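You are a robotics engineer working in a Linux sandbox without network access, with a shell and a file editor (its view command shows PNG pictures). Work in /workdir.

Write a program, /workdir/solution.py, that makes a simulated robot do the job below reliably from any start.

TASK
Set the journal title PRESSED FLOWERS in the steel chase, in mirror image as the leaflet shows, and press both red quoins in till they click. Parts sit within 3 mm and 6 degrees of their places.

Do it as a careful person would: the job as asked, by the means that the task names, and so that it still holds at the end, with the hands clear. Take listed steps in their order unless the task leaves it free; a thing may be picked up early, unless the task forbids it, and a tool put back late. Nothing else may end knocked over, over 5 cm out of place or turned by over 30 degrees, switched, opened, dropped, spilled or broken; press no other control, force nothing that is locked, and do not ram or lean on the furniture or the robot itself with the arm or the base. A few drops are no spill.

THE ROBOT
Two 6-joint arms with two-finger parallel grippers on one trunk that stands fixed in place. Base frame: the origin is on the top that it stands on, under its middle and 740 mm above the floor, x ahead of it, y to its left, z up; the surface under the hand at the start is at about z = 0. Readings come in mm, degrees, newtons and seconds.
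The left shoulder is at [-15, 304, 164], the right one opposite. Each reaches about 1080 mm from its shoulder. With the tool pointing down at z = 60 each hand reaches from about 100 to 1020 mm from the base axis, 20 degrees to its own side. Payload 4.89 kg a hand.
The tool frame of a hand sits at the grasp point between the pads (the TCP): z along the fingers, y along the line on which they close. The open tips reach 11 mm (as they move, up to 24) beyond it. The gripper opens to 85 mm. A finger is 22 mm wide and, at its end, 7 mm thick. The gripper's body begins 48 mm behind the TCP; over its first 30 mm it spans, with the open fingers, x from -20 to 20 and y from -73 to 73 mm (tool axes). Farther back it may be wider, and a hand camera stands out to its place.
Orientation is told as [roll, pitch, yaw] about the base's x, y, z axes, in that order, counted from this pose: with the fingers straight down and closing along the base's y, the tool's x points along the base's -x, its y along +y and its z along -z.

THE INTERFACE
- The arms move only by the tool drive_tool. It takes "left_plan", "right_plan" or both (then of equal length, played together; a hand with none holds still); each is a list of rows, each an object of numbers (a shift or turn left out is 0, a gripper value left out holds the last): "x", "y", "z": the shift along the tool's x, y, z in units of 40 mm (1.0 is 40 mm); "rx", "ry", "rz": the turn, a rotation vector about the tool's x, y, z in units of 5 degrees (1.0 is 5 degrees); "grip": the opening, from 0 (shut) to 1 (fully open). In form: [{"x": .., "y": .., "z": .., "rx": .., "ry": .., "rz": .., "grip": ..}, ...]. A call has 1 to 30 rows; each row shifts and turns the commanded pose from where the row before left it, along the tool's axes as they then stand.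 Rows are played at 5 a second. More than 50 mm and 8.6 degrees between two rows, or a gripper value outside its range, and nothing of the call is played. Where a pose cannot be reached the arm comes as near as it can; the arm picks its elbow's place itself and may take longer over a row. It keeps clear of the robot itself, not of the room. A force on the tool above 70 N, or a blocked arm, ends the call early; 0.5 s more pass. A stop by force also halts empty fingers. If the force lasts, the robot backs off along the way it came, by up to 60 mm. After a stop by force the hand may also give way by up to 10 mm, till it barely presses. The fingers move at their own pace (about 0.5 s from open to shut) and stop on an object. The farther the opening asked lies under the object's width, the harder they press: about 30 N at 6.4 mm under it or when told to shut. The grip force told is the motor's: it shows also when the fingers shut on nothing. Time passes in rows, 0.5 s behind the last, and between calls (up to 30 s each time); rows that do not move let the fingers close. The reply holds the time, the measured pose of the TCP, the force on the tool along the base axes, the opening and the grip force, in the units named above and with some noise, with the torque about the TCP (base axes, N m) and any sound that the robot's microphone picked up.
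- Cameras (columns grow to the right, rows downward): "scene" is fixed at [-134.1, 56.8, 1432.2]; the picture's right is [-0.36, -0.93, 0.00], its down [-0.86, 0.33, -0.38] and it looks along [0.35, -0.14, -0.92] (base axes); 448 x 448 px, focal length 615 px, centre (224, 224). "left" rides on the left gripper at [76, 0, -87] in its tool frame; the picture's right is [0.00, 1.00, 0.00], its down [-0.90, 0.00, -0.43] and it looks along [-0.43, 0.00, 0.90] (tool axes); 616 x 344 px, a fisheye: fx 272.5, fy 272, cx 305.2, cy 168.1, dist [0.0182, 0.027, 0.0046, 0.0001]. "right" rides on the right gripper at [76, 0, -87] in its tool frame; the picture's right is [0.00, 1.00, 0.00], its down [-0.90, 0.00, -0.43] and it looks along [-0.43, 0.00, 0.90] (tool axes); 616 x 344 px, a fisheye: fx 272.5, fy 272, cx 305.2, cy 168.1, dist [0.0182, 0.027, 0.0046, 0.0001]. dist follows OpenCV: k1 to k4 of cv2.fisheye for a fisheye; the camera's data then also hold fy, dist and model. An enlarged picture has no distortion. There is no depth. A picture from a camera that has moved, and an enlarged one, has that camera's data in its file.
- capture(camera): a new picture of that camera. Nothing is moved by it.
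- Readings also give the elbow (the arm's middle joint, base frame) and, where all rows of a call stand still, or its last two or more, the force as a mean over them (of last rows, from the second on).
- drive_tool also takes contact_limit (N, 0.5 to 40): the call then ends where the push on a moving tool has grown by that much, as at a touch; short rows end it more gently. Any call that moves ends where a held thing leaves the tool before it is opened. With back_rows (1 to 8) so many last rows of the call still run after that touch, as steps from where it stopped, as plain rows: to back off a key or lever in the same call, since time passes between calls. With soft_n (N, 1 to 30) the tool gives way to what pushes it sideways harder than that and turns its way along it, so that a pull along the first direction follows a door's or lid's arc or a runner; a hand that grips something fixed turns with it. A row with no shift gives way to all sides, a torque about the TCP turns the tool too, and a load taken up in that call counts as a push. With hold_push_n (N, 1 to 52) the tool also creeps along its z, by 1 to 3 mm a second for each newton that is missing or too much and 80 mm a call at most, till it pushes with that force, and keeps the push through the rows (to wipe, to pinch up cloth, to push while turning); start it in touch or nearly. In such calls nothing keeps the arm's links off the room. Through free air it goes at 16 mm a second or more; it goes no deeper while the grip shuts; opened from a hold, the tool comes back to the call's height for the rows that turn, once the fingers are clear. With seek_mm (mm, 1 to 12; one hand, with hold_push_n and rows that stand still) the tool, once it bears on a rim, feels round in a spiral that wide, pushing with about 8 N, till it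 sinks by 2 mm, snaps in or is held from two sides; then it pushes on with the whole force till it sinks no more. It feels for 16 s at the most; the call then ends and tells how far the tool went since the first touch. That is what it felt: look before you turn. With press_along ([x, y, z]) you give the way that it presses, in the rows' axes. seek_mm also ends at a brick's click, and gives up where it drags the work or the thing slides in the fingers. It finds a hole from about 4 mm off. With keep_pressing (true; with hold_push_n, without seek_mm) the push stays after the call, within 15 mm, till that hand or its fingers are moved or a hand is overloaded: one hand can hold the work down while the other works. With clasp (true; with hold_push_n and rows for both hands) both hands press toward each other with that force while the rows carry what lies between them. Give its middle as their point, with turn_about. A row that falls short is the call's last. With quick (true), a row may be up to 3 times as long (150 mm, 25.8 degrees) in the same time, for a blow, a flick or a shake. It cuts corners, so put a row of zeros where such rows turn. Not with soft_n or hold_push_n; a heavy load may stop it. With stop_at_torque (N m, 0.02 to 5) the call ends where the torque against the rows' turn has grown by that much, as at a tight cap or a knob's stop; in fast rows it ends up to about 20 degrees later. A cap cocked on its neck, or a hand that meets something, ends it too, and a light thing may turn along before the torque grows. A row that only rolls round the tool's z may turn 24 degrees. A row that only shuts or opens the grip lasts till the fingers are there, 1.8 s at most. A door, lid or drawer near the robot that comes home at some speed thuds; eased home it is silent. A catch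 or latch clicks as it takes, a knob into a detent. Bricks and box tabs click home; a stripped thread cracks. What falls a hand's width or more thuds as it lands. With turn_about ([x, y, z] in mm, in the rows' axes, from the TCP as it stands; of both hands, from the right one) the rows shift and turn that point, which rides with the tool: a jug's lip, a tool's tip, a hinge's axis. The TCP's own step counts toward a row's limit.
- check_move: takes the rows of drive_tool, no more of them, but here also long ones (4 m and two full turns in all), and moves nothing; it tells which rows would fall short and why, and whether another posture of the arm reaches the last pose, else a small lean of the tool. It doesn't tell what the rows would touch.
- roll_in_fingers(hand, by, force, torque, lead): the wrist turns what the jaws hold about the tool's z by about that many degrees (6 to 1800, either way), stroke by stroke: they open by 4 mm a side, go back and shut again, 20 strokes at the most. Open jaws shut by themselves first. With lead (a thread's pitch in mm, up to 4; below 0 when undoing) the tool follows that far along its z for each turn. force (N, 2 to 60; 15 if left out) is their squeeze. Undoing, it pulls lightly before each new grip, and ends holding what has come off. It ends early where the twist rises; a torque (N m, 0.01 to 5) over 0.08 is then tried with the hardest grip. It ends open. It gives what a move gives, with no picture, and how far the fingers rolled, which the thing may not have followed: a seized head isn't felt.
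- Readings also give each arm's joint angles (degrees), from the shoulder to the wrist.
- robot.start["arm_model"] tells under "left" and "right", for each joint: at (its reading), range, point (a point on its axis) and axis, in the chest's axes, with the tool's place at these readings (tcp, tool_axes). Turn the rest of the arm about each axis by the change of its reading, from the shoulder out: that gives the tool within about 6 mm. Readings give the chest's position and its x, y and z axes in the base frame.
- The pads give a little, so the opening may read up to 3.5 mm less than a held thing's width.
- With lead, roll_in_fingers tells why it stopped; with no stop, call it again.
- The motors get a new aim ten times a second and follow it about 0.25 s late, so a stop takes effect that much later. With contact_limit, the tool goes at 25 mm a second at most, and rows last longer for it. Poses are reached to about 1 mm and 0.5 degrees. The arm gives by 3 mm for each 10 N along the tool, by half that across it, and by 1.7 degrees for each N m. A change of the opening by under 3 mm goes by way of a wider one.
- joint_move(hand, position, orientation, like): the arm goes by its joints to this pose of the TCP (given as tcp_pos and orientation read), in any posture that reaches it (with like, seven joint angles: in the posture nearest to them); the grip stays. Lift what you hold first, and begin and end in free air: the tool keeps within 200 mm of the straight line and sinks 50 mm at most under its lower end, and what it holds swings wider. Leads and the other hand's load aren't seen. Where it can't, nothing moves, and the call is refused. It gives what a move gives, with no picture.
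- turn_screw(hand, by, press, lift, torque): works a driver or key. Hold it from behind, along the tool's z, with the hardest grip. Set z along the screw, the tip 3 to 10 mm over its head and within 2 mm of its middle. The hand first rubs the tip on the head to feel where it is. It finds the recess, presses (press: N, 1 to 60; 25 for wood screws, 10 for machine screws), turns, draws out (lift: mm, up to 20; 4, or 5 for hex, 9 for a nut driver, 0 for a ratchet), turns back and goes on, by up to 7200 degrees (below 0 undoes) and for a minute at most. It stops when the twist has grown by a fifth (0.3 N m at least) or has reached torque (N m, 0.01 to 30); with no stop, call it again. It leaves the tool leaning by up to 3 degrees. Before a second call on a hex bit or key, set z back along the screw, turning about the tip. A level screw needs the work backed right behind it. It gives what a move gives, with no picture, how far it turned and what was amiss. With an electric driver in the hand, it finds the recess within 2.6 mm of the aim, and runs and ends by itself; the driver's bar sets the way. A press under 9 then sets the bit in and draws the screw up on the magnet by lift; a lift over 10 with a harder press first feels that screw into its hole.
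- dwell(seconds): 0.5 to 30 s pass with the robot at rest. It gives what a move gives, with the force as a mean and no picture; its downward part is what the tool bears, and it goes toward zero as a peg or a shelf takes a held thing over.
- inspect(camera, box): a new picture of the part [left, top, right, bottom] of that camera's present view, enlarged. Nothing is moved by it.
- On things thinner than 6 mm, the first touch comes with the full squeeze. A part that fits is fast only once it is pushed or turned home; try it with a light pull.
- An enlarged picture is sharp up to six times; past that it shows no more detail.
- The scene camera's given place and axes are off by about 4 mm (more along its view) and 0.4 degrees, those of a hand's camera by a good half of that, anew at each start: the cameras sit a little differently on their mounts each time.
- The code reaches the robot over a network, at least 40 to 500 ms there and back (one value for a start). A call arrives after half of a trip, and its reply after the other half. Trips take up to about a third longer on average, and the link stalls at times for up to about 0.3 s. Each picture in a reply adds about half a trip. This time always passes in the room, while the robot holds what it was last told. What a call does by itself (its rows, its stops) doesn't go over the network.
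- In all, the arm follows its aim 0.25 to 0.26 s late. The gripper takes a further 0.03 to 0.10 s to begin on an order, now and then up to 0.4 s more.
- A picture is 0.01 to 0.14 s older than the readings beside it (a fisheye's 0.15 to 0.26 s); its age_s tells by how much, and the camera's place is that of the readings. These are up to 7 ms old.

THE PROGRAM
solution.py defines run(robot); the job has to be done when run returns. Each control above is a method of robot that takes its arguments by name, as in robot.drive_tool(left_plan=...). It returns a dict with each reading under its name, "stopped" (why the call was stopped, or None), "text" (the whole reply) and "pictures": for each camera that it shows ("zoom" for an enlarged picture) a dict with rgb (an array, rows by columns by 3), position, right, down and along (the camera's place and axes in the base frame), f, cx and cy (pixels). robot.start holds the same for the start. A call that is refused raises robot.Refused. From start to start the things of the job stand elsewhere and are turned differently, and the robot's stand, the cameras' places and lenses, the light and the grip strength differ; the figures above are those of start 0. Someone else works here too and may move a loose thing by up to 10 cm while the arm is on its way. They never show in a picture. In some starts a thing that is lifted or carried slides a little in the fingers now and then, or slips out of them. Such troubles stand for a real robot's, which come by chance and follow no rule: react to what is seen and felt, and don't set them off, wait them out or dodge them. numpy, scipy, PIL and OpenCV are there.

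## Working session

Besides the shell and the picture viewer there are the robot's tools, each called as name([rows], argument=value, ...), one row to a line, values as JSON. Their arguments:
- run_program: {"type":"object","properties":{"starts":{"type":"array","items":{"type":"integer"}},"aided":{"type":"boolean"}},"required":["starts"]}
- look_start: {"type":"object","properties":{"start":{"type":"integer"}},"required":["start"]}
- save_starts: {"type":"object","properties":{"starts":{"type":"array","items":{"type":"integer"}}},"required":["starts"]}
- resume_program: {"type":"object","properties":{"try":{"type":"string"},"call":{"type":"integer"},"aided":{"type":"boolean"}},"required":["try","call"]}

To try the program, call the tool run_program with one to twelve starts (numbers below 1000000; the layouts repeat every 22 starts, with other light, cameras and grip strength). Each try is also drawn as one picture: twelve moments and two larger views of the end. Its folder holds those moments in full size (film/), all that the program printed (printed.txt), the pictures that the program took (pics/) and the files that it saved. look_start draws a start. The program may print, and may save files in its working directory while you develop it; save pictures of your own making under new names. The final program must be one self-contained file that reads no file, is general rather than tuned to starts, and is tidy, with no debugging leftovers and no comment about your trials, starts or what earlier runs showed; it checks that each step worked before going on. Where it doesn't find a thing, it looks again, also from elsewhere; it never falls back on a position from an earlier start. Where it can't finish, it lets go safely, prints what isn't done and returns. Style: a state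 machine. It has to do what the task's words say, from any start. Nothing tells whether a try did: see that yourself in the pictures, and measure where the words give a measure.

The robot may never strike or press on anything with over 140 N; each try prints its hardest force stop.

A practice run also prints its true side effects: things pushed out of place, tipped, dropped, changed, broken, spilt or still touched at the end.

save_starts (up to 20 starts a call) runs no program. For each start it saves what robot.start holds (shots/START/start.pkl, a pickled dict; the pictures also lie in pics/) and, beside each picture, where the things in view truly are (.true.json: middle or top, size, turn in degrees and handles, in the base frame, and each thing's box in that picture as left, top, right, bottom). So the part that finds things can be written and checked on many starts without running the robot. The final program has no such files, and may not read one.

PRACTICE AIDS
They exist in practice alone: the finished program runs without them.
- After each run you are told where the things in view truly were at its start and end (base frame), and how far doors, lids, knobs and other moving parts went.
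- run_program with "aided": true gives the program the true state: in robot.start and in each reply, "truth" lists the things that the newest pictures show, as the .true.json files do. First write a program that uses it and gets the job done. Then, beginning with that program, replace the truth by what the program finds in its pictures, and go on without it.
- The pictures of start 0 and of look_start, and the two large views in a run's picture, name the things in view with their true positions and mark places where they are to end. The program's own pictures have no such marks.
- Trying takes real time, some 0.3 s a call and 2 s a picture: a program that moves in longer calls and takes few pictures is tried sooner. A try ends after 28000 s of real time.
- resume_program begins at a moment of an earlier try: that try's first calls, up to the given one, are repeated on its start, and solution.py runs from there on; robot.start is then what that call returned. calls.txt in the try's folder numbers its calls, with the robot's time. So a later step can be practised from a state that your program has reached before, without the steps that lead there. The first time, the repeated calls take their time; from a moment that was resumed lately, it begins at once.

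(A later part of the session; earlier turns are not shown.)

```bash
cd /workdir; cat src/40_bench.py
```

```text
# --------------------------------------------------------------------------- the bench


def slots():
    """What goes where in the chase, in the leaflet's order."""
    for y, kinds in ROWS:
        end = POCKET_END
        for kind in kinds:
            yield kind, Frame.flat(end - SIZES[kind][0] / 2, y, POCKET_FLOOR + SIZES[kind][2] / 2, 0)
            end -= SIZES[kind][0]
    for y, _ in ROWS:
        yield "quoin", Frame.flat((end - POCKET_END) / 2, y, POCKET_FLOOR + SIZES["quoin"][2] / 2, 0)


SLOTS = list(slots())


class Bench:
    """What is known of the things on the table."""

    def __init__(self):
        self.chase, self.leaflet = None, None
        self.loose, self.bare_spots = [], []
        self.empty = list(range(len(SLOTS)))        # the slots that are still to be filled

    @property
    def due(self):
        """The next part, where it is to stand."""
        return self.slot(self.empty[0])

    def slot(self, index):
        return Part(SLOTS[index][0], self.chase @ SLOTS[index][1])

    def filled(self):
        return [i for i in range(len(SLOTS)) if i not in self.empty]

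    def set_parts(self):
        return [self.slot(i) for i in self.filled()]

    def suspect(self, index):
        """Notes that something may lie in or at this slot."""
        slot = self.slot(index)
        self.note([Part(slot.kind if slot.kind in TOP_TINTS else "block", slot.frame, 0)])

    def reopen(self, index):
        """Counts a slot and those behind it as empty again, unless their row is locked."""
        behind = [i for i in self.filled() if i >= index and SLOTS[i][1].origin[1] == SLOTS[index][1].origin[1]]
        if all(SLOTS[i][0] != "quoin" for i in behind):
            self.empty = sorted(self.empty + behind)
            for i in behind:
                self.suspect(i)

    def chase_box(self, margin):
        return Box(self.chase @ Frame.flat(0, 0, CHASE_SIZE[2] / 2, 0), CHASE_SIZE, margin)

    def room(self, height):
        """The mast, the leaflet, bounds short of the walls, and a floor at this height."""
        leaflet, width = (self.leaflet, LEAFLET_WIDTH) if self.leaflet else (Frame.flat(425, 0, 0, 0), 900)
        board = leaflet @ Frame(turn("y", -LEAFLET_SLOPE), (0, 0, 0)) @ Frame.flat(LEAFLET_LENGTH / 2, 0, -70, 0)
        return [Box(Frame.flat(0, 0, height - 100, 0), (4000, 4000, 200), 0), Box(board, (LEAFLET_LENGTH, width, 140), 8),
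                Box(Frame.flat(-18, 0, 107, 0), (190, 60, 30), 5), Box(Frame.flat(770, 0, 0, 0), (200, 4000, 3000), 0),
                *(Box(Frame.flat(0, y, 0, 0), (4000, 200, 3000), 0) for y in (-920, 920)),
                *(Box(Frame.flat(0, 0, 45, yaw), (100, 42, 90), 4) for yaw in (0, 45, 90, 135))]

    def for_travel(self):
        return self.room(36)

    def for_work(self, without=None):
        """All that the hand must keep clear of when it goes down to a part."""
        return (self.room(1.5) + [self.chase_box(0.7)] + [part.box(0.2) for part in self.set_parts()]
                + [part.box(1 if self.on_chase(part) else 3) for part in self.loose if part is not without])

    def floors_at(self, point):
        """The heights at which a part may stand there."""
        if abs(point[1]) > 640 or not -110 < point[0] < 680:
            return ()
        if any(part.distance(point) < 20 for part in self.set_parts()):
            return POCKET_FLOOR, CHASE_SIZE[2], TYPE_TOP
        if self.chase_box(0).distance(np.r_[point[:2], 1]) < 0:
            return POCKET_FLOOR, CHASE_SIZE[2]
        return 0.0, TRAY_FLOOR

    def on_chase(self, part):
        return self.chase_box(0).distance(part.frame.origin * (1, 1, 0) + Z) < 5

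    def is_loose(self, part, views):
        """Whether this is neither a part that is already set nor a red mark of the chase."""
        if part.frame.origin[2] < TYPE_TOP and any(other.distance(part.frame.origin) < 7 for other in self.set_parts()):
            return False
        x, y, _ = self.chase.inverse()(views[0].at_height(part.frame.origin, POCKET_FLOOR + 3))
        at_mark = part.kind == "quoin" and -100 < x < -55 and abs(abs(y) - ROWS[0][0]) < 14
        return not at_mark or self.due.kind == "quoin" and len(views) > 1 and part.support > 0.65

    def parts_in(self, views, height=25.0):
        views = [view.without(self.leaflet(body("leaflet"))) for view in views]
        parts = find_parts(views, self.floors_at, height, self.set_parts())
        return [part for part in parts if self.is_loose(part, views)]

    def note(self, parts):
        """Takes in parts that were just seen, unless a better sight of the same is at hand."""
        for part in sorted(parts, key=lambda part: part.trust):
            near = [old for old in self.loose if old.distance(part.frame.origin) < 13]
            same = [old for old in near if old.distance(part.frame.origin) < 7]
            if not any(old.trust + 0.3 * bool(old.sides_seen) > part.trust + 0.2 for old in same):
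                self.loose = [old for old in self.loose if old not in near] + [part]

    def renew(self, part, views):
        """Takes in pictures of a part's place; gives what lies there now, which is rather the same than not."""
        seen, floors = self.parts_in(views, max(25.0, part.corners[:, 2].max())), self.floors_at(part.frame.origin)
        found = min((other for other in seen if other.distance(part.frame.origin) < 13),
                    key=lambda other: other.distance(part.frame.origin), default=None)
        self.forget(part)
        self.note([other for other in seen if other is not found])
        if floors and part.support and not part.askew and not (found and found.kind in GLYPHS):
            same = refit(part, views, floors)
            if same and self.is_loose(same, views) and not (found and found.support > same.support + 0.08):
                found, same.sides_seen = same, part.sides_seen
        if found:
            self.replace(found)
        return found

    def replace(self, part):
        self.loose = [other for other in self.loose if other.distance(part.frame.origin) > 11] + [part]

    def forget(self, part):
        self.loose = [other for other in self.loose if other is not part]

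    def doubtful(self):
        """Parts that may be something else than they seemed from afar, the likeliest first."""
        spare = collections.Counter(part.kind for part in self.loose)
        spare.subtract([SLOTS[i][0] for i in self.empty] + list(DECOYS))
        return sorted((part for part in self.loose if part.unread or not part.close and spare[part.kind] > 0),
                      key=lambda part: -part.support - part.unread)

    def fallen(self):
        """Letters that may turn out to be the next one once they are stood up."""
        return [part for part in self.loose if part.support > 0.6 and (
            part.sides_seen if part.unread else part.kind in GLYPHS and part.kind not in DECOYS and not part.upright)]

    def map_bare_table(self, views):
        centre = np.array([290.0, 0.0, 0.0])
        picture = mosaic(views, centre, (200, 400), 2)
        coloured = (np.abs(picture @ (1, -1, 0)) > 0.14) | (picture[..., 0] == 0)
        rows, columns = np.nonzero(ndimage.distance_transform_edt(np.pad(~coloured, 1))[1:-1:10, 1:-1:10] > 11)
        self.bare_spots = list(centre + np.c_[20 * columns - 200, 20 * rows - 400, 0 * rows])

    def free_spots(self, part):
        """Places on the bare table with room round them, the roomiest and handiest first."""
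        others = [other for other in self.loose if other is not part]

        def room(spot):
            return min([other.distance(spot) - 20 for other in others] + [self.chase_box(0).distance(spot),
                       -self.leaflet.inverse()(spot)[0] - 30, np.hypot(*spot[:2]) - 140, 70])

        spots = []
        for spot in sorted(self.bare_spots, key=lambda spot: part.distance(spot) - 8 * room(spot)):
            if room(spot) > 25 and part.distance(spot) > 20 and all(np.linalg.norm(spot - s) > 45 for s in spots):
                spots.append(spot)
        return spots[:12]


# --------------------------------------------------------------------------- grasps

RISE = 42.0             # how high parts are lifted
TIPS_ABOVE_FOOT = 12.5  # so that the tips stay above the chase when the part is down in it
PADS_BEHIND = 2.5       # so that the pads stay off the part that was set before
BAR_OPENING = 38.0      # to go over a bar of the chase
PLAY = 3.0              # how far short of its place a letter or spacer goes down


def grip_frame(closing, back, tips, width):
    """The tool in a part's frame: closing along one way, coming from another, the middle of its tips at a point."""
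    return Frame(np.c_[np.cross(back, closing), closing, -back], tips + tip_reach(width) * back)


def twins(part):
    """The part's frames that look alike."""
    return [part.frame @ Frame.flat(0, 0, 0, yaw) for yaw in ((0,) if part.kind in GLYPHS and part.kind != "O" else (0, 180))]


def setting_grips(kind):
    width, _, height = SIZES[kind]
    tips = np.array([min(0, width / 2 - PAD_HALF_WIDTH - PADS_BEHIND), 0, TIPS_ABOVE_FOOT - height / 2])
    return [grip_frame(way, Z, tips, DEPTH) for way in (Y, -Y)]


def table_grip(part, closing, toward, new_up, lean, higher=0.0, aside=0.0):
    """A grip whose hand leans toward a side, with the tips clear of the table both now and with new_up up."""
    up, size = part.up, SIZES[part.kind]
    back = math.cos(math.radians(lean)) * up + math.sin(math.radians(lean)) * toward
    tips = (higher - 3 * part.askew) * up + aside * toward
    for axis in (up, new_up):
        corner = tips @ axis + np.abs(axis) @ size / 2 - PAD_HALF_WIDTH * abs(np.cross(back, closing) @ axis)
        tips = tips + axis * max(0, 3 - corner)
    return grip_frame(closing, back, tips, np.abs(closing) @ size), new_up


def righting_grips(part):
    """Grips that give a fallen part a quarter turn toward upright, each with the way in the part that is then up."""
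    if part.askew or part.unread and part.sides_seen != 4:
        better = []
    elif part.unread or part.up[2] < 0:
        better = part.sides
    else:
        better = [] if part.upright else [Z, -Z] if "spacer" in part.kind else [Z]
    return [table_grip(part, way * np.cross(part.up, new_up), new_up, new_up, lean)
            for lean in (45, 35, 55, 25, 65) for new_up in better for way in (1, -1)]


def level_grips(part):
    """Grips to take a part elsewhere as it lies, the plainest first."""
    variants = itertools.product((0, 12, -12, 24, -24, 34, -34, 44, -44), (0, 4.5, 8), (0, 6, -6))
    for variant in sorted(variants, key=lambda variant: np.abs(variant) @ (1, 3, 2)):
        for closing in part.sides:
            yield table_grip(part, closing, np.cross(closing, part.up), part.up, *variant)


def entrance(arm, tool, openings, obstacles, load, rise=RISE):
    """The arm's pose for this frame of the tool, and one above it with a clear way between them; or None."""
    pose = arm.pose_for(tool)
    if all(arm.clearance(pose, obstacles, opening) >= 0 for opening in openings):
        for way, carried in ((Z, None), (-tool.axes[:, 2], load)):
            above = shifted(pose, way * rise / way[2])
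            if arm.clearance(np.linspace(pose, above, 7)[1:], obstacles, max(openings), carried) >= 0:
                return pose, above
    return None


class Plan:
    """How an arm takes a part, and where to: its slot, or else a spot of the table to take it anew from."""

    def __init__(self, bench, arm, part, frame, grip, name):
        self.arm, self.part, self.grip, self.name = arm, part, grip, name
        self.width = np.abs(grip.axes[:, 1]) @ SIZES[part.kind]
        self.pick, self.put, self.spot = None, None, None
        obstacles, narrowest = bench.for_work(part), SIZES[part.kind].min() if part.vague else self.width
        for play in (18, 12, 8) if part.vague else (12, 9, 6):
            self.opening = self.width + play
            self.pick = entrance(arm, frame @ grip, (self.opening, narrowest), obstacles, self.load)
            if self.pick:
                break

    @property
    def load(self):
        return self.grip.inverse()(body(self.part.kind))

    def aim_at_slot(self, bench):
        tool = bench.due.frame @ Frame.flat(0 if self.part.kind == "quoin" else -PLAY, 0, 0, 0) @ self.grip
        self.spot = None
        self.put = entrance(self.arm, tool, (DEPTH + 8, DEPTH), bench.for_work(self.part), self.load, RISE - POCKET_FLOOR)
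        return self.put

    def aim_at_table(self, bench, up, handy):
        """Chooses a spot to put the part down with this way up; if handy, one where its next step can be done."""
        kind, obstacles, arms = self.part.kind, bench.for_work(self.part), (self.arm, self.arm.other)
        across = unit(np.cross(self.grip.axes[:, 1], up))
        rest, height = np.array([across, np.cross(up, across), up]), np.abs(up) @ SIZES[kind] / 2
        for spot in bench.free_spots(self.part):
            for yaw in sorted(range(0, 360, 30), key=lambda yaw: abs(wrap(yaw - self.pick[0][5]))):
                self.spot = Frame(turn("z", yaw) @ rest, spot + height * Z)
                self.put = entrance(self.arm, self.spot @ self.grip, (self.width + 10, self.width), obstacles, self.load)
                if self.put and (not handy or can_go_on(bench, arms, self.part, self.spot)):
                    return self.put
        return None


def setting_plans(bench, arms, part):
    """The ways to take an upright part straight to the next slot."""
    for arm, frame, (i, grip) in itertools.product(arms, twins(part), enumerate(setting_grips(part.kind))):
        plan = Plan(bench, arm, part, frame, grip, (arm.name, i, *np.round((frame @ grip).axes[:2, 0]).tolist()))
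        if plan.pick and plan.aim_at_slot(bench):
            yield plan


def can_go_on(bench, arms, part, frame):
    """Whether a part that is put down with this frame can be set or stood up from there, if it has to be."""
    placed, bench = copy.copy(part), copy.copy(bench)
    placed.frame = frame
    bench.forget(part)
    if placed.upright and placed.kind == bench.due.kind:
        return any(setting_plans(bench, arms, placed))
    grips = righting_grips(placed)[:12]
    return not grips or any(Plan(bench, arm, placed, frame, grip, None).pick for grip, _ in grips for arm in arms)


def shifting_plans(bench, arms, part):
    """The ways to take a part to a spot of the table, first those that right it."""
    in_vain = 0
    for (grip, up), arm in ((way, arm) for way in itertools.chain(righting_grips(part), level_grips(part)) for arm in arms):
        tool = part.frame @ grip
        plan = Plan(bench, arm, part, part.frame, grip, (arm.name, *np.round(tool.axes[:2, ::2] * 2).ravel().tolist()))
        if plan.pick and plan.aim_at_table(bench, up, handy=in_vain < 5):
            yield plan
        elif plan.pick:
            in_vain += 1
        if in_vain > 9:
            return


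def room_at_slots(bench, arms, chase):
    """The room that a hand has to spare at the tightest of the empty slots, if the chase lies there."""
    def room(arm, tool):
        pose = arm.pose_for(tool)
        return arm.clearance([pose, shifted(pose, RISE * Z)], bench.room(-50), DEPTH + 8)

    return min(max(room(arm, chase @ frame @ grip) for arm in arms for grip in setting_grips(kind))
               for kind, frame in (SLOTS[i] for i in bench.empty))


def drawing_plans(bench, arms, leeway):
    """The ways (arm, grip, shift) to draw the chase by a bar to where the hands have room, the shortest first."""
    obstacles = bench.room(1.5) + [part.box(3) for part in bench.loose + bench.set_parts()]
    grips = [grip_frame(way, Z, (x, y, POCKET_FLOOR + 3), DEPTH)
             for x in (0, -20, 20, -40, 40, -55, 55) for y in BARS for way in (Y, -Y)]
    shifts = [length * turn("z", yaw) @ X for length in range(15, leeway + 1, 15) for yaw in range(0, 360, 30)]
    rooms = [room_at_slots(bench, arms, Frame(np.eye(3), shift) @ bench.chase) for shift in shifts]
    options = sorted(zip(rooms, shifts), key=lambda option: (-min(option[0], 7), np.linalg.norm(option[1]) - option[0] / 9))
    for room, shift in options:
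        if room > 0 and all(bench.chase_box(0).distance(part.corners - shift).min() > 2
                            for part in bench.loose if not bench.on_chase(part)):
            for grip, arm in itertools.product(grips, arms):
                way_in = entrance(arm, bench.chase @ grip, (BAR_OPENING,), obstacles, None)
                if way_in and arm.clearance(shifted(way_in[0], shift), bench.room(1.5), BAR_OPENING) >= 0:
                    yield arm, grip, shift
```

```bash
cd /workdir; head -c 29000 src/50_job.py
```

```text
# --------------------------------------------------------------------------- the job

SURVEY = ((490, 130, 280), (490, 380, 280), (360, 370, 220), (350, 110, 220), (200, 140, 220))    # for the left hand
SEARCH = [(x, side * y) for side in (1, -1) for x, y in ((110, 130), (300, 100), (440, 120), (500, 420), (260, 420), (120, 300))]


class Stuck(Exception):
    """The job can't go on."""


def pose_looking(point, distance, yaw, slant):
    """The tool's pose from which its camera sees a point, slant degrees from straight above."""
    pitch = 15 - slant
    ray = turn("z", yaw) @ turn("y", -slant) @ -Z
    return np.r_[point - distance * ray - axes_of((0, 0, 0, 0, pitch, yaw)) @ CAMERA_PLACE, 0, pitch, yaw]


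class Job:
    """The state machine. Each state is a method that does one step, checks it, and returns the next state."""

    def __init__(self, robot):
        self.robot, self.bench = robot, Bench()
        self.arms = [Arm(robot, "left"), Arm(robot, "right")]
        self.arms[0].other, self.arms[1].other = self.arms[::-1]
        self.arm = self.arms[0]         # the arm at work; the other one waits
        self.views, self.plan, self.part = [], None, None
        self.failed, self.vantages, self.efforts, self.locked = set(), None, {}, False
        self.leeway = 45                # how far the chase may still be drawn from its place
        self.disturbed = False          # whether the set rows may have been pushed since they were last seen
        self.amiss, self.repairs = [], 3    # the slots that then looked wrong, and how often that may yet be mended

    def run(self):
        state = self.rise
        try:
            while state:
                state = state()
        except (Stuck, self.robot.Refused) as reason:
            self.give_up(reason)

    # ----- helpers

    def spend(self, step, most):
        """Counts an attempt at a step, for the part that is due."""
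        key = step, tuple(self.bench.empty[:1])
        self.efforts[key] = self.efforts.get(key, 0) + 1
        if self.efforts[key] > most:
            raise Stuck(f"too many attempts to {step}")
        return self.efforts[key]

    def use(self, arm):
        """Makes this arm the one at work, once the other is out of its way."""
        if arm.other.stance is not arm.other.park or arm is not self.arm:
            if not any(self.travel(arm.other, arm.other.park) for _ in range(2)):
                raise Stuck(f"the {arm.other.name} arm can't make way")
            arm.other.stance = arm.other.park
        self.arm = arm

    def load(self, arm):
        return self.plan.load if arm.loaded and self.plan else None

    def travel(self, arm, goal, opening=None):
        """Takes the tool to a pose by a clear route, setting an empty hand's opening; tells whether it got there."""
        goal, obstacles, load = arm.unwound(goal), self.bench.for_travel(), self.load(arm)
        opening = opening if load is None else None
        width = max(arm.opening, opening or 0)
        for path in itertools.islice(arm.routes(arm.pose, goal, obstacles, width, load), 4):
            if arm.allows(path):
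                return not arm.follow(path[1:], opening=opening) and arm.settle(goal, 3)
        return False

    def nearest_first(self, point):
        return sorted(self.arms, key=lambda arm: self.effort(arm, point))

    def effort(self, arm, point):
        return abs(np.linalg.norm(point[:2] - arm.base[:2]) - 400) + 220 * (arm is not self.arm)

    def look_at(self, point, radius, distance, ways, arms=None):
        """A picture of a point from the first of these ways (yaw, slant) that an arm can take; or None."""
        for arm in arms or self.nearest_first(point):
            for yaw, slant in ways:
                pose = arm.unwound(pose_looking(point, distance, yaw, slant))
                if arm.clearance(pose, self.bench.for_travel(), 60) >= 0:
                    self.use(arm)
                    if self.travel(arm, pose, 60):
                        return arm.look(point, radius)
        return None

    def overlook(self, point, yaw, arms=None):
        """A wide picture of the table round a point."""
        ways = [(yaw + more, slant) for slant in (0, 15, 30) for more in (0, 90, -90, 180)]
        return self.look_at(np.r_[point[:2], 10], 190, 290, ways, arms)

    def measure(self, part, view):
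        """What lies in a part's place now. A picture from a little aside tells how high a part without print lies."""
        arm, here, views = self.arm, self.arm.pose, [view]
        for aside in () if part.upright and part.kind in GLYPHS else ((35, 35), (35, -35), (0, 45), (0, -45)):
            if len(views) < 2 and self.travel(arm, shifted(here, turn("z", here[5]) @ (*aside, 3))):
                views.append(arm.look(part.frame.origin, 50))
                self.travel(arm, here)
        return self.bench.renew(part, views)

    def fit_chase(self, view):
        """Measures the chase; tells whether it is still about where it was."""
        chase, support = fit("chase", self.bench.chase, [view], (5, 2, 1))
        if support > 0.4:
            self.bench.chase = chase
        return support > 0.4

    def track_chase(self):
        """The same from just above it."""
        tool, load = Frame.tool(self.arm.pose), self.load(self.arm)
        view = self.arm.look(tool((45, 0, 60)), 125)
        return self.fit_chase(view if load is None else view.without(tool(load)))

    def miss(self, point):
        """Has the next search begin round this point."""
        self.vantages = [(point, 0), (point, 120)] + [(xy, yaw) for yaw in (0, 100) for xy in SEARCH]

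    def holds(self):
        return self.arm.loaded and (self.plan.part.vague or abs(self.arm.opening - self.plan.width) < 3.5)

    def aim_at_table(self):
        plan = self.plan
        return any(plan.aim_at_table(self.bench, plan.part.up, handy) for handy in (True, False))

    # ----- getting to know the table

    def rise(self):
        for arm in self.arms:
            arm.follow([np.r_[arm.pose[:2], max(arm.pose[2], 320), arm.pose[3:]]], contact_limit=15)
            arm.stance = arm.pose
        return self.survey

    def survey(self):
        """Pictures of the whole table; finds the chase and the leaflet in them."""
        self.spend("find the chase and the leaflet", 4)
        again, self.views = len(self.views) > 0, []
        for arm in (self.arm, self.arm.other):
            self.use(arm)
            for x, y, z in SURVEY:
                if self.travel(arm, np.array([x, arm.side * y, z + 25 * again, 0, 13, -20 * arm.side * again]), FULL_OPENING):
                    self.views.append(arm.look(Frame.tool(arm.pose)(CAMERA_PLACE + (-57, 0, 295)), 180))
            own = [view for view in self.views if view.arm is arm]
            if not own:
                raise Stuck(f"the {arm.name} arm can't look over the table")
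            arm.table = table_colour(own)
        (chase, chase_support), (leaflet, leaflet_support) = find_chase(self.views), find_leaflet(self.views)
        if chase_support < 0.03 or leaflet_support < 0.08:
            return self.survey
        self.bench.chase, self.bench.leaflet = chase, leaflet
        return self.calibrate

    def calibrate(self):
        """Sets each camera right by the chase, then finds the parts in the survey's pictures."""
        bench = self.bench
        for arm in (self.arm, self.arm.other):
            centre, views = bench.chase(CHASE_SIZE * Z), []
            for yaw in (-90, 0, 90):
                ways = [(arm.side * yaw + more, slant) for more in (0, 25, -25) for slant in (0, 15, 28)]
                views.append(self.look_at(centre, 112, 185, ways, [arm]))
            views = [view for view in views if view]
            if len(views) < 2:
                return self.survey
            bench.chase, support = calibrate(arm, bench.chase, [view for view in self.views if view.arm is arm] + views)
            if support < 0.45:
                return self.survey
        bench.leaflet = fit("leaflet", bench.leaflet, self.views, (4, 2))[0]
        bench.map_bare_table(self.views)
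        bench.loose = []
        bench.note([part for view in self.views for part in bench.parts_in([view])])
        self.miss(bench.chase.origin)
        return self.choose

    # ----- finding the next part

    def plans(self, parts):
        """The ways to bring one of these parts nearer to its slot that haven't failed, the easiest first."""
        bench = self.bench
        direct = [plan for part in parts if part.upright and part.kind == bench.due.kind
                  for plan in setting_plans(bench, self.arms, part)]
        direct.sort(key=lambda plan: self.effort(plan.arm, plan.pick[0]) + 0.5 * abs(plan.pick[0][5] - plan.put[0][5])
                    + 0.3 * abs(plan.pick[0][5] - plan.arm.pose[5]) - 10 * plan.opening)
        shifts = (plan for part in sorted(parts, key=lambda part: not part.upright)
                  for plan in shifting_plans(bench, self.nearest_first(part.frame.origin), part))
        return (plan for plan in itertools.chain(direct, shifts) if self.key(plan) not in self.failed)

    @staticmethod
    def key(plan):
        return plan.name, *np.round(plan.part.frame.origin[:2] / 30).tolist()

    def choose(self):
        """Picks the next thing to do. What has fallen on the chase comes first."""
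        bench = self.bench
        strays = [part for part in bench.loose if bench.on_chase(part)]
        if not bench.empty or self.disturbed and not strays:
            return self.review
        self.spend(f"find a way to the {bench.due.kind}", 80)
        if room_at_slots(bench, self.arms, bench.chase) < (0 if bench.filled() or not self.leeway else 5):
            return self.draw_chase
        self.disturbed |= bool(strays)
        due = [part for part in bench.loose if part.kind == bench.due.kind]
        for to_move, to_examine in (([], [part for part in strays if part.vague or not part.close]),
                                    (strays, strays),
                                    ([part for part in due if part.sides_seen or not part.askew], due + bench.doubtful()),
                                    (bench.fallen() if bench.due.kind in GLYPHS else [], [])):
            self.plan = next(self.plans(to_move), None)
            self.part = next((part for part in to_examine if part.sides_seen is None), None)
            if self.plan or self.part:
                return self.approach if self.plan else self.examine
        return self.search

    def draw_chase(self):
        """Draws the chase a little way out of a place where the hands can't work on it."""
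        bench = self.bench
        arm, grip, shift = next(drawing_plans(bench, self.arms, self.leeway), (None,) * 3)
        if arm is None:
            self.leeway = 0
            if room_at_slots(bench, self.arms, bench.chase) < 0:
                raise Stuck("the hands have no room at the chase")
            return self.choose
        self.spend("draw the chase clear", 4)
        self.use(arm)
        if not self.travel(arm, shifted(arm.pose_for(bench.chase @ grip), RISE * Z), BAR_OPENING):
            return self.choose
        if not self.track_chase():
            return self.refind_chase
        if not arm.follow([arm.pose_for(bench.chase @ grip)], step=5, contact_limit=6):
            arm.grip(0)
            start = arm.pose
            arm.follow([shifted(start, shift)], step=3, contact_limit=30)
            arm.grip(BAR_OPENING)
            bench.chase = Frame(np.eye(3), (arm.pose - start)[:3] * (1, 1, 0)) @ bench.chase
            self.leeway -= round(np.linalg.norm(shift))
        arm.follow([shifted(arm.pose, RISE * Z)], step=15)
        return self.choose if self.track_chase() else self.refind_chase

    def search(self):
        """Looks again, from the next place that is left."""
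        if not self.vantages:
            raise Stuck(f"found no {self.bench.due.kind} within reach")
        view = self.overlook(*self.vantages.pop(0))
        if view:
            self.bench.note(self.bench.parts_in([view]))
        return self.choose

    def examine(self):
        """Looks at a part closely, side by side, till it is clear what it is and how it lies."""
        part, sights, blanks = self.part, [], 0
        for yaw in heading(part.frame.axes @ part.sides[0]) + np.array([0, 180, 90, 270]):
            ways = [(yaw + more, slant) for slant in (42, 32, 24) for more in (0, 25, -25)]
            view = self.look_at(part.frame.origin, 45, 155, ways)
            seen = view and self.measure(part, view)
            if seen:
                sights.append(seen.unread and not seen.askew and read_side(seen, view) or seen)
                part = max(sights, key=lambda sight: sight.trust)
            blanks += bool(view) and not sights
            if blanks > 1 or sights and part.support > 0.7 and (part.askew or not part.unread):
                break
        part.sides_seen = len(sights)
        if sights:
            self.bench.replace(part)
        else:
            self.bench.forget(part)
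        return self.choose

    def approach(self):
        """Goes above the part and measures it there."""
        plan = self.plan
        self.use(plan.arm)
        arrived, self.part = self.travel(plan.arm, plan.pick[1], plan.opening), plan.part
        if arrived and not plan.part.askew:     # a leaning part stays as it was examined, since few sides show it well
            self.part = self.measure(plan.part, plan.arm.look(plan.part.frame.origin, 58))
        if arrived and self.part and self.part.kind == plan.part.kind and self.part.close:
            return self.line_up
        self.failed.add(self.key(plan))
        if self.part is None:
            self.miss(plan.part.frame.origin)
        return self.choose if self.part else self.search

    def line_up(self):
        """Plans the grasp anew for the part as it was just measured."""
        before, self.plan = self.plan, next(self.plans([self.part]), None)
        if self.plan is None:
            return self.choose
        if self.plan.arm is self.arm and np.abs(self.plan.pick[1] - self.arm.pose).max() < 13:
            return self.pick
        self.spend("reach the part", 12)
        if self.plan.name != before.name:
            self.failed.add(self.key(before))
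        return self.approach

    # ----- moving it

    def pick(self):
        plan, arm = self.plan, self.arm
        self.spend("grasp the part", 18)
        pose, above = plan.pick
        arm.follow([above], opening=plan.opening)
        if not arm.follow([pose], step=5, contact_limit=6):
            arm.settle(pose, 0.8)
        if np.linalg.norm(arm.pose[:3] - pose[:3]) > 3:
            arm.follow([above])
            self.failed.add(self.key(plan))
            plan.part.sides_seen = None
            return self.choose
        if arm.stopped:
            arm.follow([shifted(arm.pose, 2 * Z)])
        plan.grip = (Frame.tool(pose) @ plan.grip.inverse()).inverse() @ Frame.tool(arm.pose)
        arm.grip(0)
        self.bench.forget(plan.part)
        caught = self.holds() and arm.follow([above], step=5, contact_limit=12) and self.holds()
        if caught:
            arm.follow([pose], step=2, contact_limit=20)
            self.locked = plan.part.kind == "quoin" and plan.part.fills(self.bench.due)
            if self.locked:
                return self.release
        if self.holds() and not caught:
            return self.carry
        if caught or plan.part.askew:
            self.failed.add(self.key(plan))
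        arm.grip(plan.opening)
        arm.follow([above])
        return self.lose

    def lose(self):
        """The part isn't in the hand: looks for it, beginning here."""
        if self.bench.due.distance(self.arm.pose) < 40:
            self.bench.suspect(self.bench.empty[0])
        self.arm.grip(40)
        self.miss(self.arm.pose[:3])
        return self.search

    def carry(self):
        plan, arm = self.plan, self.arm
        self.spend("carry the part", 24)
        arrived = self.travel(arm, plan.put[1])
        if not self.holds():
            return self.lose
        if not arrived:
            return self.carry if arm.stopped else self.divert
        expected = Frame.tool(arm.pose) @ plan.grip.inverse()
        if plan.part.upright and not plan.part.unread:
            held = find_in_hand(plan.part.kind, expected, arm.look(expected.origin, 30))
            if held.support > 0.45:
                plan.grip = held.frame.inverse() @ Frame.tool(arm.pose)
            elif not plan.spot:
                return self.divert
        return self.put_down if plan.spot else self.aim

    def divert(self):
        """The part can't go where it was meant to as it is held: takes it to a spot of the table."""
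        self.spend("put the part down", 6)
        self.failed.add(self.key(self.plan))
        if not self.aim_at_table():
            raise Stuck("no place to put the part down")
        return self.carry

    def put_down(self):
        plan, arm = self.plan, self.arm
        tool, placed = plan.spot @ plan.grip, Part(plan.part.kind, plan.spot)
        pose = arm.pose_for(tool)
        above = shifted(pose, plan.put[1][:3] - plan.put[0][:3])
        arm.follow([above])
        if not arm.follow([shifted(pose, (TRAY_FLOOR + 3) * Z)], step=5, contact_limit=4):
            arm.follow([shifted(pose, -5 * Z)], step=1, contact_limit=3)
        if not self.holds():
            arm.follow([above])
            return self.lose
        if arm.pose[2] - pose[2] > TRAY_FLOOR + 7:
            arm.follow([above])
            self.bench.bare_spots = [spot for spot in self.bench.bare_spots if placed.distance(spot) > 45]
            return self.divert
        arm.follow([shifted(arm.pose, 0.5 * Z)])
        arm.grip(plan.width + 10)
        arm.follow([above], step=20)
        return self.choose if self.measure(placed, arm.look(plan.spot.origin, 58)) else self.lose

    # ----- setting it

    def aim(self):
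        if not self.track_chase():
            return self.refind_chase
        return self.lower if self.plan.aim_at_slot(self.bench) else self.divert

    def refind_chase(self):
        """Looks for the chase from higher up, each time from another side."""
        attempt, bench = self.spend("find the chase again", 4), self.bench
        view = self.overlook(bench.chase.origin, self.arm.pose[5] + 60 * (attempt > 1), [self.arm])
        chase, support = find_chase([view]) if view else (None, 0)
        if support < 0.4:
            return self.refind_chase
        bench.chase = chase
        if not self.arm.loaded:
            return self.choose
        return self.carry if self.plan.aim_at_slot(bench) else self.divert

    def lower(self):
        """Takes the part down into the pocket; where it meets the rim, the hand feels for the way in."""
        arm, (pose, above) = self.arm, self.plan.put
        arm.clicked = False
        arm.follow([above])
        if not arm.follow([shifted(pose, 14 * Z)], step=5, contact_limit=6):
            arm.settle(shifted(pose, 14 * Z), 0.9)
            arm.follow([shifted(pose, -2 * Z)], step=2, contact_limit=5)
            if self.holds() and 5 < arm.pose[2] - pose[2] < 12:
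                arm.drive([{}, {}], hold_push_n=7, seek_mm=3)
        if self.holds() and arm.pose[2] - pose[2] > 5:
            return self.back_out
        return self.press if self.plan.part.kind == "quoin" else self.close_up

    def back_out(self):
        """The part hasn't gone in: aims anew, and every third time puts it down to see what is amiss."""
        self.arm.follow([self.plan.put[1]])
        if self.spend("get the part into the chase", 9) % 3:
            return self.carry
        self.disturbed = True
        return self.divert

    def close_up(self):
        """Slides the part along the row up to the one before."""
        arm, along = self.arm, self.bench.chase.axes[:, 0]
        if self.holds():
            arm.follow([shifted(arm.pose, 0.8 * Z)])
            way = (self.plan.put[0][:3] - arm.pose[:3]) @ along + PLAY + 0.2
            arm.follow([shifted(arm.pose, way * along)], step=0.8, contact_limit=6)
        return self.release

    def press(self):
        """Presses the quoin on down till it clicks. One that holds against a light pull is home too."""
        arm, above = self.arm, self.plan.put[1]
        for _ in range(3):
            if self.holds() and not arm.clicked:
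                arm.follow([shifted(arm.pose, -6 * Z)], step=0.8, contact_limit=12)
        self.locked = arm.clicked
        if self.holds() and not self.locked:
            arm.follow([self.plan.put[0]])
            self.locked = arm.follow([above], step=1, contact_limit=6) and self.holds()
        return self.back_out if self.holds() and not self.locked else self.release

    def release(self):
        self.arm.grip(DEPTH + 8)
        self.arm.follow([shifted(self.arm.pose, (RISE - POCKET_FLOOR) * Z)], step=15)
        return self.verify

    def verify(self):
        """Sees whether the part stands in its slot."""
        self.track_chase()
        bench, slot = self.bench, self.bench.due
        self.part = find_in_slot(slot, bench.slot(bench.empty[0] - 1), self.arm.look(slot.frame.origin, 45))
        if self.part is None:
            return self.lose
        if not self.part.fills(slot) or slot.kind == "quoin" and not self.locked:
            bench.replace(self.part)
            return self.line_up
        bench.loose = [part for part in bench.loose if slot.distance(part.frame.origin) > 7]
        bench.empty.pop(0)
        self.failed = set()
        self.miss(bench.chase.origin)
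        return self.review if slot.kind == "narrow spacer" else self.choose

    def review(self):
        """Looks over what is set, from another side if need be; what is out of place is to be set again."""
        bench, looks = self.bench, 0
        self.disturbed, self.amiss = True, bench.filled()
        for yaw in bench.chase.yaw + np.array([90, -90, 0]):
            ways = [(yaw + more, slant) for slant in (0, 15, 28) for more in (0, 40, -40)]
            view = self.look_at(bench.chase(CHASE_SIZE * Z), 112, 185, ways) if self.amiss else None
            if view and not self.fit_chase(view):
                return self.refind_chase
            if view:
                looks, self.amiss = looks + 1, [i for i in self.amiss if not is_set(bench.slot(i), view)]
        self.disturbed = False
        if self.amiss and looks > 1 and self.repairs:
            self.repairs, self.efforts = self.repairs - 1, {}
            for index in self.amiss:
                bench.reopen(index)
        return self.choose if bench.empty else self.finish

    # ----- ending

    def finish(self):
        self.travel(self.arm, self.arm.park)
        print("Not done: not seen in place:" if self.amiss else "Done.", ", ".join(SLOTS[i][0] for i in self.amiss))

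    def give_up(self, reason):
        """Sets down what the hand holds, takes the hand away and tells what is left to do."""
        arm, plan = self.arm, self.plan
        with contextlib.suppress(self.robot.Refused):
            if arm.loaded and plan:
                if self.aim_at_table():
                    self.travel(arm, plan.put[1])
                arm.follow([np.r_[arm.pose[:2], 20, arm.pose[3:]]], step=3, contact_limit=3)
                arm.grip(plan.width + 10)
            arm.follow([shifted(arm.pose, RISE * Z)], contact_limit=10)
            self.travel(arm, arm.park)
        print(f"Not done ({reason}). Still to be set:", ", ".join(SLOTS[i][0] for i in self.bench.empty))


def run(robot):
    Job(robot).run()
```

```bash
cd /workdir; for f in dev/h.py dev/trace.py dev/drop.py dev/t22.py dev/th.py dev/mg.py dev/ev2.py dev/reg.py dev/dev.sh dev/build.sh; do echo "=== $f"; cat $f; done; cat dev/d1.log dev/d2.log | tail; ls runs
```

```text
=== dev/h.py
import pickle,glob,sys,time
exec(''.join(open(f).read() for f in sorted(glob.glob('/workdir/'+__import__('os').environ.get('SRC','src')+'/*.py'))))
np.set_printoptions(precision=2,suppress=True,linewidth=160)
class Fake:
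    def __init__(s,n): s.name=n;s.mount=Frame(np.eye(3),np.zeros(3));s.opening=85
def load(f,opening=85):
    log,truth=pickle.load(open(f+'/look.pkl','rb'))
    arms={n:Fake(n) for n in ('left','right')};V=[]
    for e in log:
        tag,a,pose,p=e[:4]
        arms[a].pose=pose;arms[a].opening=e[4] if len(e)>4 else opening;v=View(p,arms[a]);v.tag=tag;v.rgb=p['rgb'];V.append(v)
    for a in arms.values():
        S=[v for v in V if v.arm is a and v.tag=='survey']
        if S: a.table=table_colour(S)
    return arms,V,truth
RUNS=['runs/008_start7']+sorted(glob.glob('runs/010_*'))
def draw(v,items,sc=1):
    im=np.ascontiguousarray(v.rgb[...,::-1]);im=cv2.resize(im,None,fx=sc,fy=sc,interpolation=cv2.INTER_CUBIC)
    for kind,fr,*txt in items:
        for t,l,*c in outlines(kind,fr,v):
            cv2.polylines(im,[np.round(((v.project(fr(l[:2] if c==[1] else l))+.5)*sc-.5)*16).astype(np.int32)],True,(0,255,255),1,cv2.LINE_AA,4)
        if txt: cv2.putText(im,str(txt[0]),tuple((v.project(fr.origin)*sc+(10,-14)).astype(int).tolist()),0,.5,(255,255,255),1)
    return im
def sheet(ims,cols,sc=1,out='dev/v.png'):
    ims=list(ims)
    while len(ims)%cols: ims.append(ims[0]*0)
    cv2.imwrite(out,cv2.resize(np.vstack([np.hstack(ims[i:i+cols]) for i in range(0,len(ims),cols)]),None,fx=sc,fy=sc,interpolation=cv2.INTER_AREA))
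def snaps(run):
    mod=sys.modules.setdefault('sol',type(sys)('sol'))
    for c in (Job,Arm,Bench,Part,Plan,Frame): setattr(mod,c.__name__,c)
    S=pickle.load(open(run+'/snaps.pkl','rb'))
    S={k:(v[0],pickle.loads(v[1])) for k,v in S.items()}
    for _,j in S.values():
        if 'filled' in j.bench.__dict__ and hasattr(Bench,'filled'): j.bench.empty=list(range(j.bench.__dict__.pop('filled'),18))
    return S
class Lazy(View):
    def __getattr__(s,k):
        if k not in ('rgb','logs','free') : raise AttributeError(k)
        s.rgb=cv2.imdecode(s.png,1);s.logs=np.log(s.rgb.astype(np.float32)+4);s.free=np.ones(s.logs.shape[:2],np.uint8)
        balls=hand_balls(s.opening)
        for side in (-1,1):
            finger=balls[(side*balls[:,1]>0)&(balls[:,2]>-40)]
            s.free=s.without(s.tool(np.vstack([finger[:,:3]+finger[:,3:]*w for w in np.vstack([np.eye(3),-np.eye(3)])]))).free
        return s.__dict__[k]
    def drop(s):
        for k in ('rgb','logs','free'): s.__dict__.pop(k,None)
    def without(s,*b): s.free;return View.without(s,*b)
def looks(run):
    S=snaps(run);out=[]
    for n,state,d in pickle.load(open(run+'/looks.pkl','rb')):
        k=max(k for k in S if k<n);job=S[k][1];last=S[max(S)][1]
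        arm=[a for a in last.arms if a.name==d['arm']][0]
        v=Lazy.__new__(Lazy);v.arm=arm;v.tool=Frame(*d['tool']);v.lens=Frame(*d['lens']);v.focal=d['focal'];v.centre=d['centre'];v.png=d['logs']
        v.n=n;v.state=state;v.job=job;v.opening=d['opening'];v.run=run;out.append(v)
    return out
=== dev/trace.py

# ---- development only
import pickle, time, base64, zlib, copy
import builtins
TRACE=open('trace.txt','w',buffering=1)
def print(*a,**k):
    builtins.print(*a,file=TRACE)
    if str(a[0]).startswith(('END','Not done','Done')): builtins.print(*a)
np.set_printoptions(precision=2,suppress=True,linewidth=200)
class Counted:
    def __init__(s,r): s.r=r;s.n=0;s.t=0;s.start=r.start;s.Refused=r.Refused;s.F={}
    def __getattr__(s,k):
        f=getattr(s.r,k)
        def g(**kw):
            s.n+=1;o=f(**kw);s.t=o.get('time',s.t) or s.t
            if k=='drive_tool':
                a='left' if 'left_plan' in kw else 'right'
                s.F[a]=np.array(o[a+'_ft_force'])
                extra=[l for l in o['text'].split('\n') if l and not l.startswith(('left','right','chest','time','stopped'))]
                keys=[q for q in o if not q.startswith(('left','right','chest','time','stopped','text','pictures','truth'))]
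                st=str(o['stopped']).replace('the force on the tool changed by as much as was asked','touch')
                extra=[l for l in extra if not l.startswith('stops so')];keys=[q for q in keys if not q.startswith('stops so')]
                if o['stopped'] or extra or keys or np.linalg.norm(s.F[a])>8:
                    print(f"      #{s.n} {st.split(';')[0][:95]} pos {o[a+'_tcp_pos']} F {o[a+'_ft_force']} op {o[a+'_opening']} {extra or ''} {keys or ''}",st if 'click' in st else '')
            return o
        return g
def traced(name,f):
    def g(*a,**k):
        r=f(*a,**k)
        if name=='find_in_hand':
            d=a[2].tool.inverse()@r.frame;e=a[2].tool.inverse()@a[1]
            print(f'      held s{r.support:.2f} d{d.origin-e.origin} rot{Rotation.from_matrix(d.axes@e.axes.T).as_rotvec(degrees=True)}')
        return r
    return g
find_in_hand=traced('find_in_hand',find_in_hand)
_fit=fit;LAST={}
def fit(kind,frame,views,*a,**k):
    r=_fit(kind,frame,views,*a,**k);LAST['fit']=(kind,frame,r);return r
_look=Arm.look;LOOKS=[]
def look(self,point,radius):
    v=_look(self,point,radius);c=copy.copy(v);c.arm=self.name;c.logs=np.round(np.exp(v.logs)-4).astype(np.uint8);c.free=None;c.opening=self.opening
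    LOOKS.append((self.robot.n,STATE[0],c.__dict__));return v
Arm.look=look;STATE=[None]
def snapshot(job):
    keep=job.robot,job.views;job.robot=None;job.views=[]
    for a in job.arms: a.robot=None
    def plain(o,seen={}):
        return o
    import sys
    mod=sys.modules.setdefault('sol',type(sys)('sol'))
    for c in (Job,Arm,Bench,Part,Plan,Frame): c.__module__='sol';setattr(mod,c.__name__,c)
    b=pickle.dumps(job);job.robot,job.views=keep
    for a in job.arms: a.robot=job.robot
    return b
def run(robot):
    robot=Counted(robot);job=Job(robot);state=job.rise;snaps={}
    if 'RESUME' in globals():
        snapshot(job);name,blob,robot.n=pickle.loads(zlib.decompress(base64.b64decode(RESUME)));job=pickle.loads(blob);job.robot=robot
        for a in job.arms: a.robot=robot;a.read(robot.start)
        state=getattr(job,name)
    t0=time.time()
    if 'HOOK' in globals(): HOOK(job)
    try:
        while state:
            n=state.__name__;STATE[0]=n;snaps[robot.n]=(n,snapshot(job),robot.n);b=job.bench;f=(b.empty+[18])[0];c_0=b.chase;c0=robot.n;cpu=time.process_time()
            if n in('choose',) and f>=globals().get('UNTIL',99): break
            if time.time()-t0>globals().get('LIMIT',3000): print('END by time limit');break
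            state=state();x=''
            if n=='calibrate': x=f'{b.chase.origin} {b.chase.yaw:.2f} '+' '.join(f"{p.kind[:4]}{'' if p.upright else '*'}" for p in b.loose)
            if n in('choose','line_up') and job.plan and state and state.__name__ in('approach','pick'):
                p=job.plan;x=f'{p.part.kind} {p.part.frame.origin} s{p.part.support:.2f} {p.arm.name} {np.round(p.pick[0][3:])} op{p.opening}'+(f' via {p.spot.origin}' if p.spot else '')
            if n=='verify': x='NONE' if job.part is None else f'{job.part.kind} s{job.part.support:.2f} chase d{(c_0.inverse()@b.chase).origin} d{(b.slot(f).frame.inverse()@job.part.frame).origin}'
            if n=='aim':
                k,f0,(f1,s)=LAST['fit'];d=f0.inverse()@f1;x=f'{k} s{s:.2f} d{d.origin} {d.yaw:.2f}'
            if n in('lower','close_up','press'): x=f'off {b.chase.axes.T@(job.arm.pose[:3]-job.plan.put[0][:3])} F{b.chase.axes.T@robot.F[job.arm.name]}'
            if n=='examine': x=' '.join(f"{p.kind[:4]}{'' if p.upright else '*'}:{p.sides_seen}" for p in b.loose if p.sides_seen is not None)
            if n in('examine','search','put_down'): x+=' | '+' '.join(f"{p.kind[:4]}@{b.chase.inverse()(p.frame.origin).round(1)}up{p.frame.axes[2].round(1)}s{p.support:.2f}" for p in b.loose if b.on_chase(p) or not p.upright or p.unread)
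            if n=='review': x=f'amiss {job.amiss} empty {b.empty}'
            if n=='draw_chase' or n=='refind_chase': x=f'{b.chase.origin} {b.chase.yaw:.1f} leeway {job.leeway}'
            print(f'[{f}] #{c0} {robot.t:.0f}s {n} {x}'+(f' cpu{time.process_time()-cpu:.0f}' if time.process_time()-cpu>4 else ''))
    except (Stuck,robot.Refused) as e:
        job.give_up(e)
    finally:
        print('END filled',len(job.bench.filled()),f'real {time.time()-t0:.0f}s')
        pickle.dump(snaps,open('snaps.pkl','wb'))
        for l in LOOKS:
            for k in ('tool','lens'): l[2][k]=(l[2][k].axes,l[2][k].origin)
            l[2]['logs']=cv2.imencode('.png',l[2]['logs'])[1]
        pickle.dump(LOOKS,open('looks.pkl','wb'))
=== dev/drop.py
LIMIT=3900
def HOOK(job):
    import random
    rnd=random.Random(int(abs(job.robot.start['pictures']['scene']['position'][0])*1000));done=set();carry=Job.carry
    def dropping(self):
        plan,arm,b=self.plan,self.arm,self.bench
        if not plan.spot and b.empty[0] not in done:
            done.add(b.empty[0])
            if rnd.random()<(0.28 if plan.part.kind in GLYPHS else 0.6):
                r=rnd.choice((5,10,10,20,35));pose=plan.put[1]+np.r_[rnd.uniform(-r,r),rnd.uniform(-r,r),rnd.uniform(3,12),rnd.uniform(-5,5),rnd.uniform(-5,5),rnd.uniform(-r,r)]
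                if self.travel(arm,pose):
                    print('DROP',plan.part.kind,b.chase.axes.T@(pose[:3]-plan.put[1][:3]));arm.grip(45);return self.lose
        return carry(self)
    dropping.__name__='carry';Job.carry=dropping
=== dev/t22.py
# held and in-slot checks for plain parts, review checks
exec(open('dev/h.py').read())
H=[];V=[];R=[]
for r in sys.argv[1:]:
    for v in looks(r):
        j=v.job;b=j.bench;f=(b.empty+[18])[0] if b else 0
        if v.state=='carry' and j.plan.part.kind in TOP_TINTS and j.plan.part.upright:
            e=v.tool@j.plan.grip.inverse();p=find_in_hand(j.plan.part.kind,e,v);d=v.tool.axes.T@(p.frame.origin-e.origin);a=Rotation.from_matrix(v.tool.axes.T@p.frame.axes@e.axes.T@v.tool.axes).as_rotvec(degrees=True)
            H.append((p.kind,p.support,*d,a[1]))
            if p.support<.75 or np.abs(d).max()>2 or abs(a[1])>3: print('held',r[5:],v.n,p.kind,f'{p.support:.2f}',d.round(1),a.round(1))
        if v.state=='verify' and f in (6,7,14,15) and v.scale(b.due.frame.origin)>3.2:
            s=b.slot(f|1);k=b.slot((f|1)-1);views=[v.without(k.corners)]
            fits=[fit(s.kind,s.frame@Frame.flat(-x,0,0,0),views) for x in (0,3,6)];p=Part(s.kind,*max(fits,key=lambda f:f[1]))
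            V.append((f,p.support,top_colour(p,v),*(s.frame.inverse()@p.frame).origin[:2]))
        if v.state=='review':
            c,s=fit('chase',b.chase,[v],(5,2,1));b.chase=c;R.append((r[10:],round(float(s),2),[i for i in b.filled() if not is_set(b.slot(i),v)]))
        v.drop()
for k in TOP_TINTS: print(k,np.percentile([h[1:] for h in H if h[0]==k],[0,10,50,90,100],axis=0).T.round(2).tolist())
for f in (6,7,14,15): print(f,np.percentile([h[1:] for h in V if h[0]==f],[0,10,50,90,100],axis=0).T.round(2).tolist())
print(R)
=== dev/th.py
# th.py run:n,... held fits
exec(open('dev/h.py').read());ims=[]
for a in sys.argv[1:]:
    r,ns=a.split(':');L=looks('runs/'+r.replace('_','_start'))
    for n in ns.split(','):
        v=min(L,key=lambda v:abs(v.n-int(n)));j=v.job;e=v.tool@j.plan.grip.inverse();p=find_in_hand(j.plan.part.kind,e,v)
        im=np.clip(v.rgb[...,::-1]*1.3,0,255).astype(np.uint8);im=cv2.addWeighted(im,.6,np.maximum(im,draw(v,[(p.kind,p.frame)])),.4,0);t=Trace(p.kind,p.frame,v,.7,True);m=t.misses(p.frame)
        for q,e in zip(t.pixels,m): cv2.circle(im,tuple(np.round(q).astype(int).tolist()),1,(0,255,0) if abs(e)<.2 else (255,255,255) if e>0 else (255,80,0),-1)
        im=im[158:458,158:458].copy();cv2.putText(im,f'{r} {v.n} {p.support:.2f}',(3,15),0,.5,(0,255,255),1);ims.append(im)
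sheet(ims,4,1)
=== dev/mg.py
import pickle,sys,numpy as np
np.set_printoptions(precision=1,suppress=True,linewidth=160)
N={}
for f in sys.argv[3:]: N|=pickle.load(open(f,'rb'))
thr,mg=map(float,sys.argv[1:3]);S={}
f=lambda p:'-' if p is None else f"{p[0][:6]} z{p[2][2]:.1f} {str(p[1][2]).replace('. ',' ').replace('  ',' ')} {p[3]:.2f}"
for k,e in N.items():
    P=[p for p in e[1] if np.linalg.norm(p[2][:2]-e[0][:2])<30];R=[p for p in e[4] if np.linalg.norm(p[2][:2]-e[0][:2])<30 and len(p[0])>1]
    if not P:
        if R and not any(np.linalg.norm(o[:2]-e[0][:2])<15 for o in e[3]): print(k[0][5:].replace('start',''),k[1],'NONE',f(max(R,key=lambda p:p[3])))
        continue
    n=min(P,key=lambda p:np.linalg.norm(p[2][:2]-e[0][:2]));g=(lambda u:u*(1,1,1) if n[0]=='quoin' else np.abs(u));g2=lambda u:np.abs(u[:2]).tolist()+[g(u)[2]]
    blk='block' in n[0]
    Q=[p for p in R if p[0][-5:]==n[0][-5:] and np.linalg.norm(p[2][:2]-n[2][:2])<12 and (abs(p[2][2]-n[2][2])>3 or (np.abs(np.subtract(g2(p[1][2]),g2(n[1][2]))).max()>.2 if not blk else abs(abs(p[1][2,0])-abs(n[1][2,0]))>.2 and 'wide' not in n[0]))]
    q=max(Q,key=lambda p:p[3],default=None);S.setdefault(n[0],[]).append((n[3],n[3]-(q[3] if q else 0)))
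    if n[3]<thr or q and n[3]-q[3]<mg: print(k[0][5:].replace('start',''),k[1],f(n),'|',f(q))
for k,s in S.items(): print(k,len(s),*(np.percentile(s,[0,10,50,90],axis=0).T*100))
=== dev/ev2.py
# margins between resting poses for the central plain part / block
import sys;A=sys.argv[1:];__name__='x';exec(open('dev/ev.py').read())
_f=fit_resting;REC=[]
def fit_resting(kind,frame,views,floors):
    ps=[_f(kind,frame,views,[f]) for f in floors];REC.extend(ps);return max(ps,key=lambda p:p.support)
_fit=fit
def fit(kind,frame,views,*a,**k):
    r=_fit(kind,frame,views,*a,**k)
    if len(a)>1 and a[1] is LEANING: REC.append(Part(kind,*r))
    return r
out={}
for r in A[1:]:
    for W in groups(r):
        c=target(W[0]);REC.clear();b=W[0].job.bench;fa=b.floors_at
        b.floors_at=lambda p:fa(p) if np.linalg.norm(p[:2]-c[:2])<40 else ()
        t=time.time();P=b.parts_in(W);del b.floors_at
        out[r,W[0].n]=(c,[(p.kind,p.frame.axes,p.frame.origin,p.support) for p in P if p.kind not in GLYPHS],time.time()-t,[p.frame.origin for p in P if p.kind in GLYPHS],[(p.kind,p.frame.axes,p.frame.origin,p.support) for p in REC])
        for v in W: v.drop()
    pickle.dump(out,open(A[0],'wb'))
=== dev/reg.py
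# regression of find_parts on survey views: usage reg.py out.pkl runs...
exec(open('dev/h.py').read())
out={}
for r in sys.argv[2:]:
    L=looks(r);S=snaps(r);J=[s[1] for s in S.values() if s[0] in ('choose','approach','examine','search')]
    if not J: continue
    b=J[0].bench;b.loose=[];t=time.time()
    b.note([p for v in L if v.state=='survey' for p in b.parts_in([v])])
    out[r]=[(p.kind,p.frame.origin,p.frame.axes[2],p.support) for p in b.loose]
    print(r,len(b.loose),' '.join(sorted(p.kind[:4]+('' if p.upright else '*') for p in b.loose)),round(time.time()-t),flush=True)
pickle.dump(out,open(sys.argv[1],'wb'))
=== dev/dev.sh
#!/bin/bash
cd /workdir; echo "$1" > dev/opt.py; cat dev/trace.py dev/opt.py > dev/x.py; dev/build.sh dev/x.py
=== dev/build.sh
#!/bin/bash
cd /workdir; cat src/*.py "$@" > solution.py; python3 -c "import ast;ast.parse(open('solution.py').read())"
002_start1
004_start7
005_start7
006_start7
007_start11
008_start7
009_start7
010_start16
010_start36
010_start37
010_start39
010_start8
010_start9
011_start8
012_start37
012_start8
013_start7
014_start0
014_start7
015_start0
016_start0
017_start0
018_start7
019_start12
019_start17
019_start3
019_start8
020_start7
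021_start7
022_start7
023_start1
023_start10
023_start11
023_start13
023_start14
023_start15
023_start16
023_start2
023_start4
023_start5
023_start6
023_start9
024_start0
024_start12
024_start13
024_start16
024_start18
024_start19
024_start20
024_start21
024_start3
024_start6
024_start7
024_start8
025_start44
025_start47
025_start50
025_start51
025_start52
025_start56
025_start57
025_start60
025_start62
025_start63
025_start64
025_start65
```

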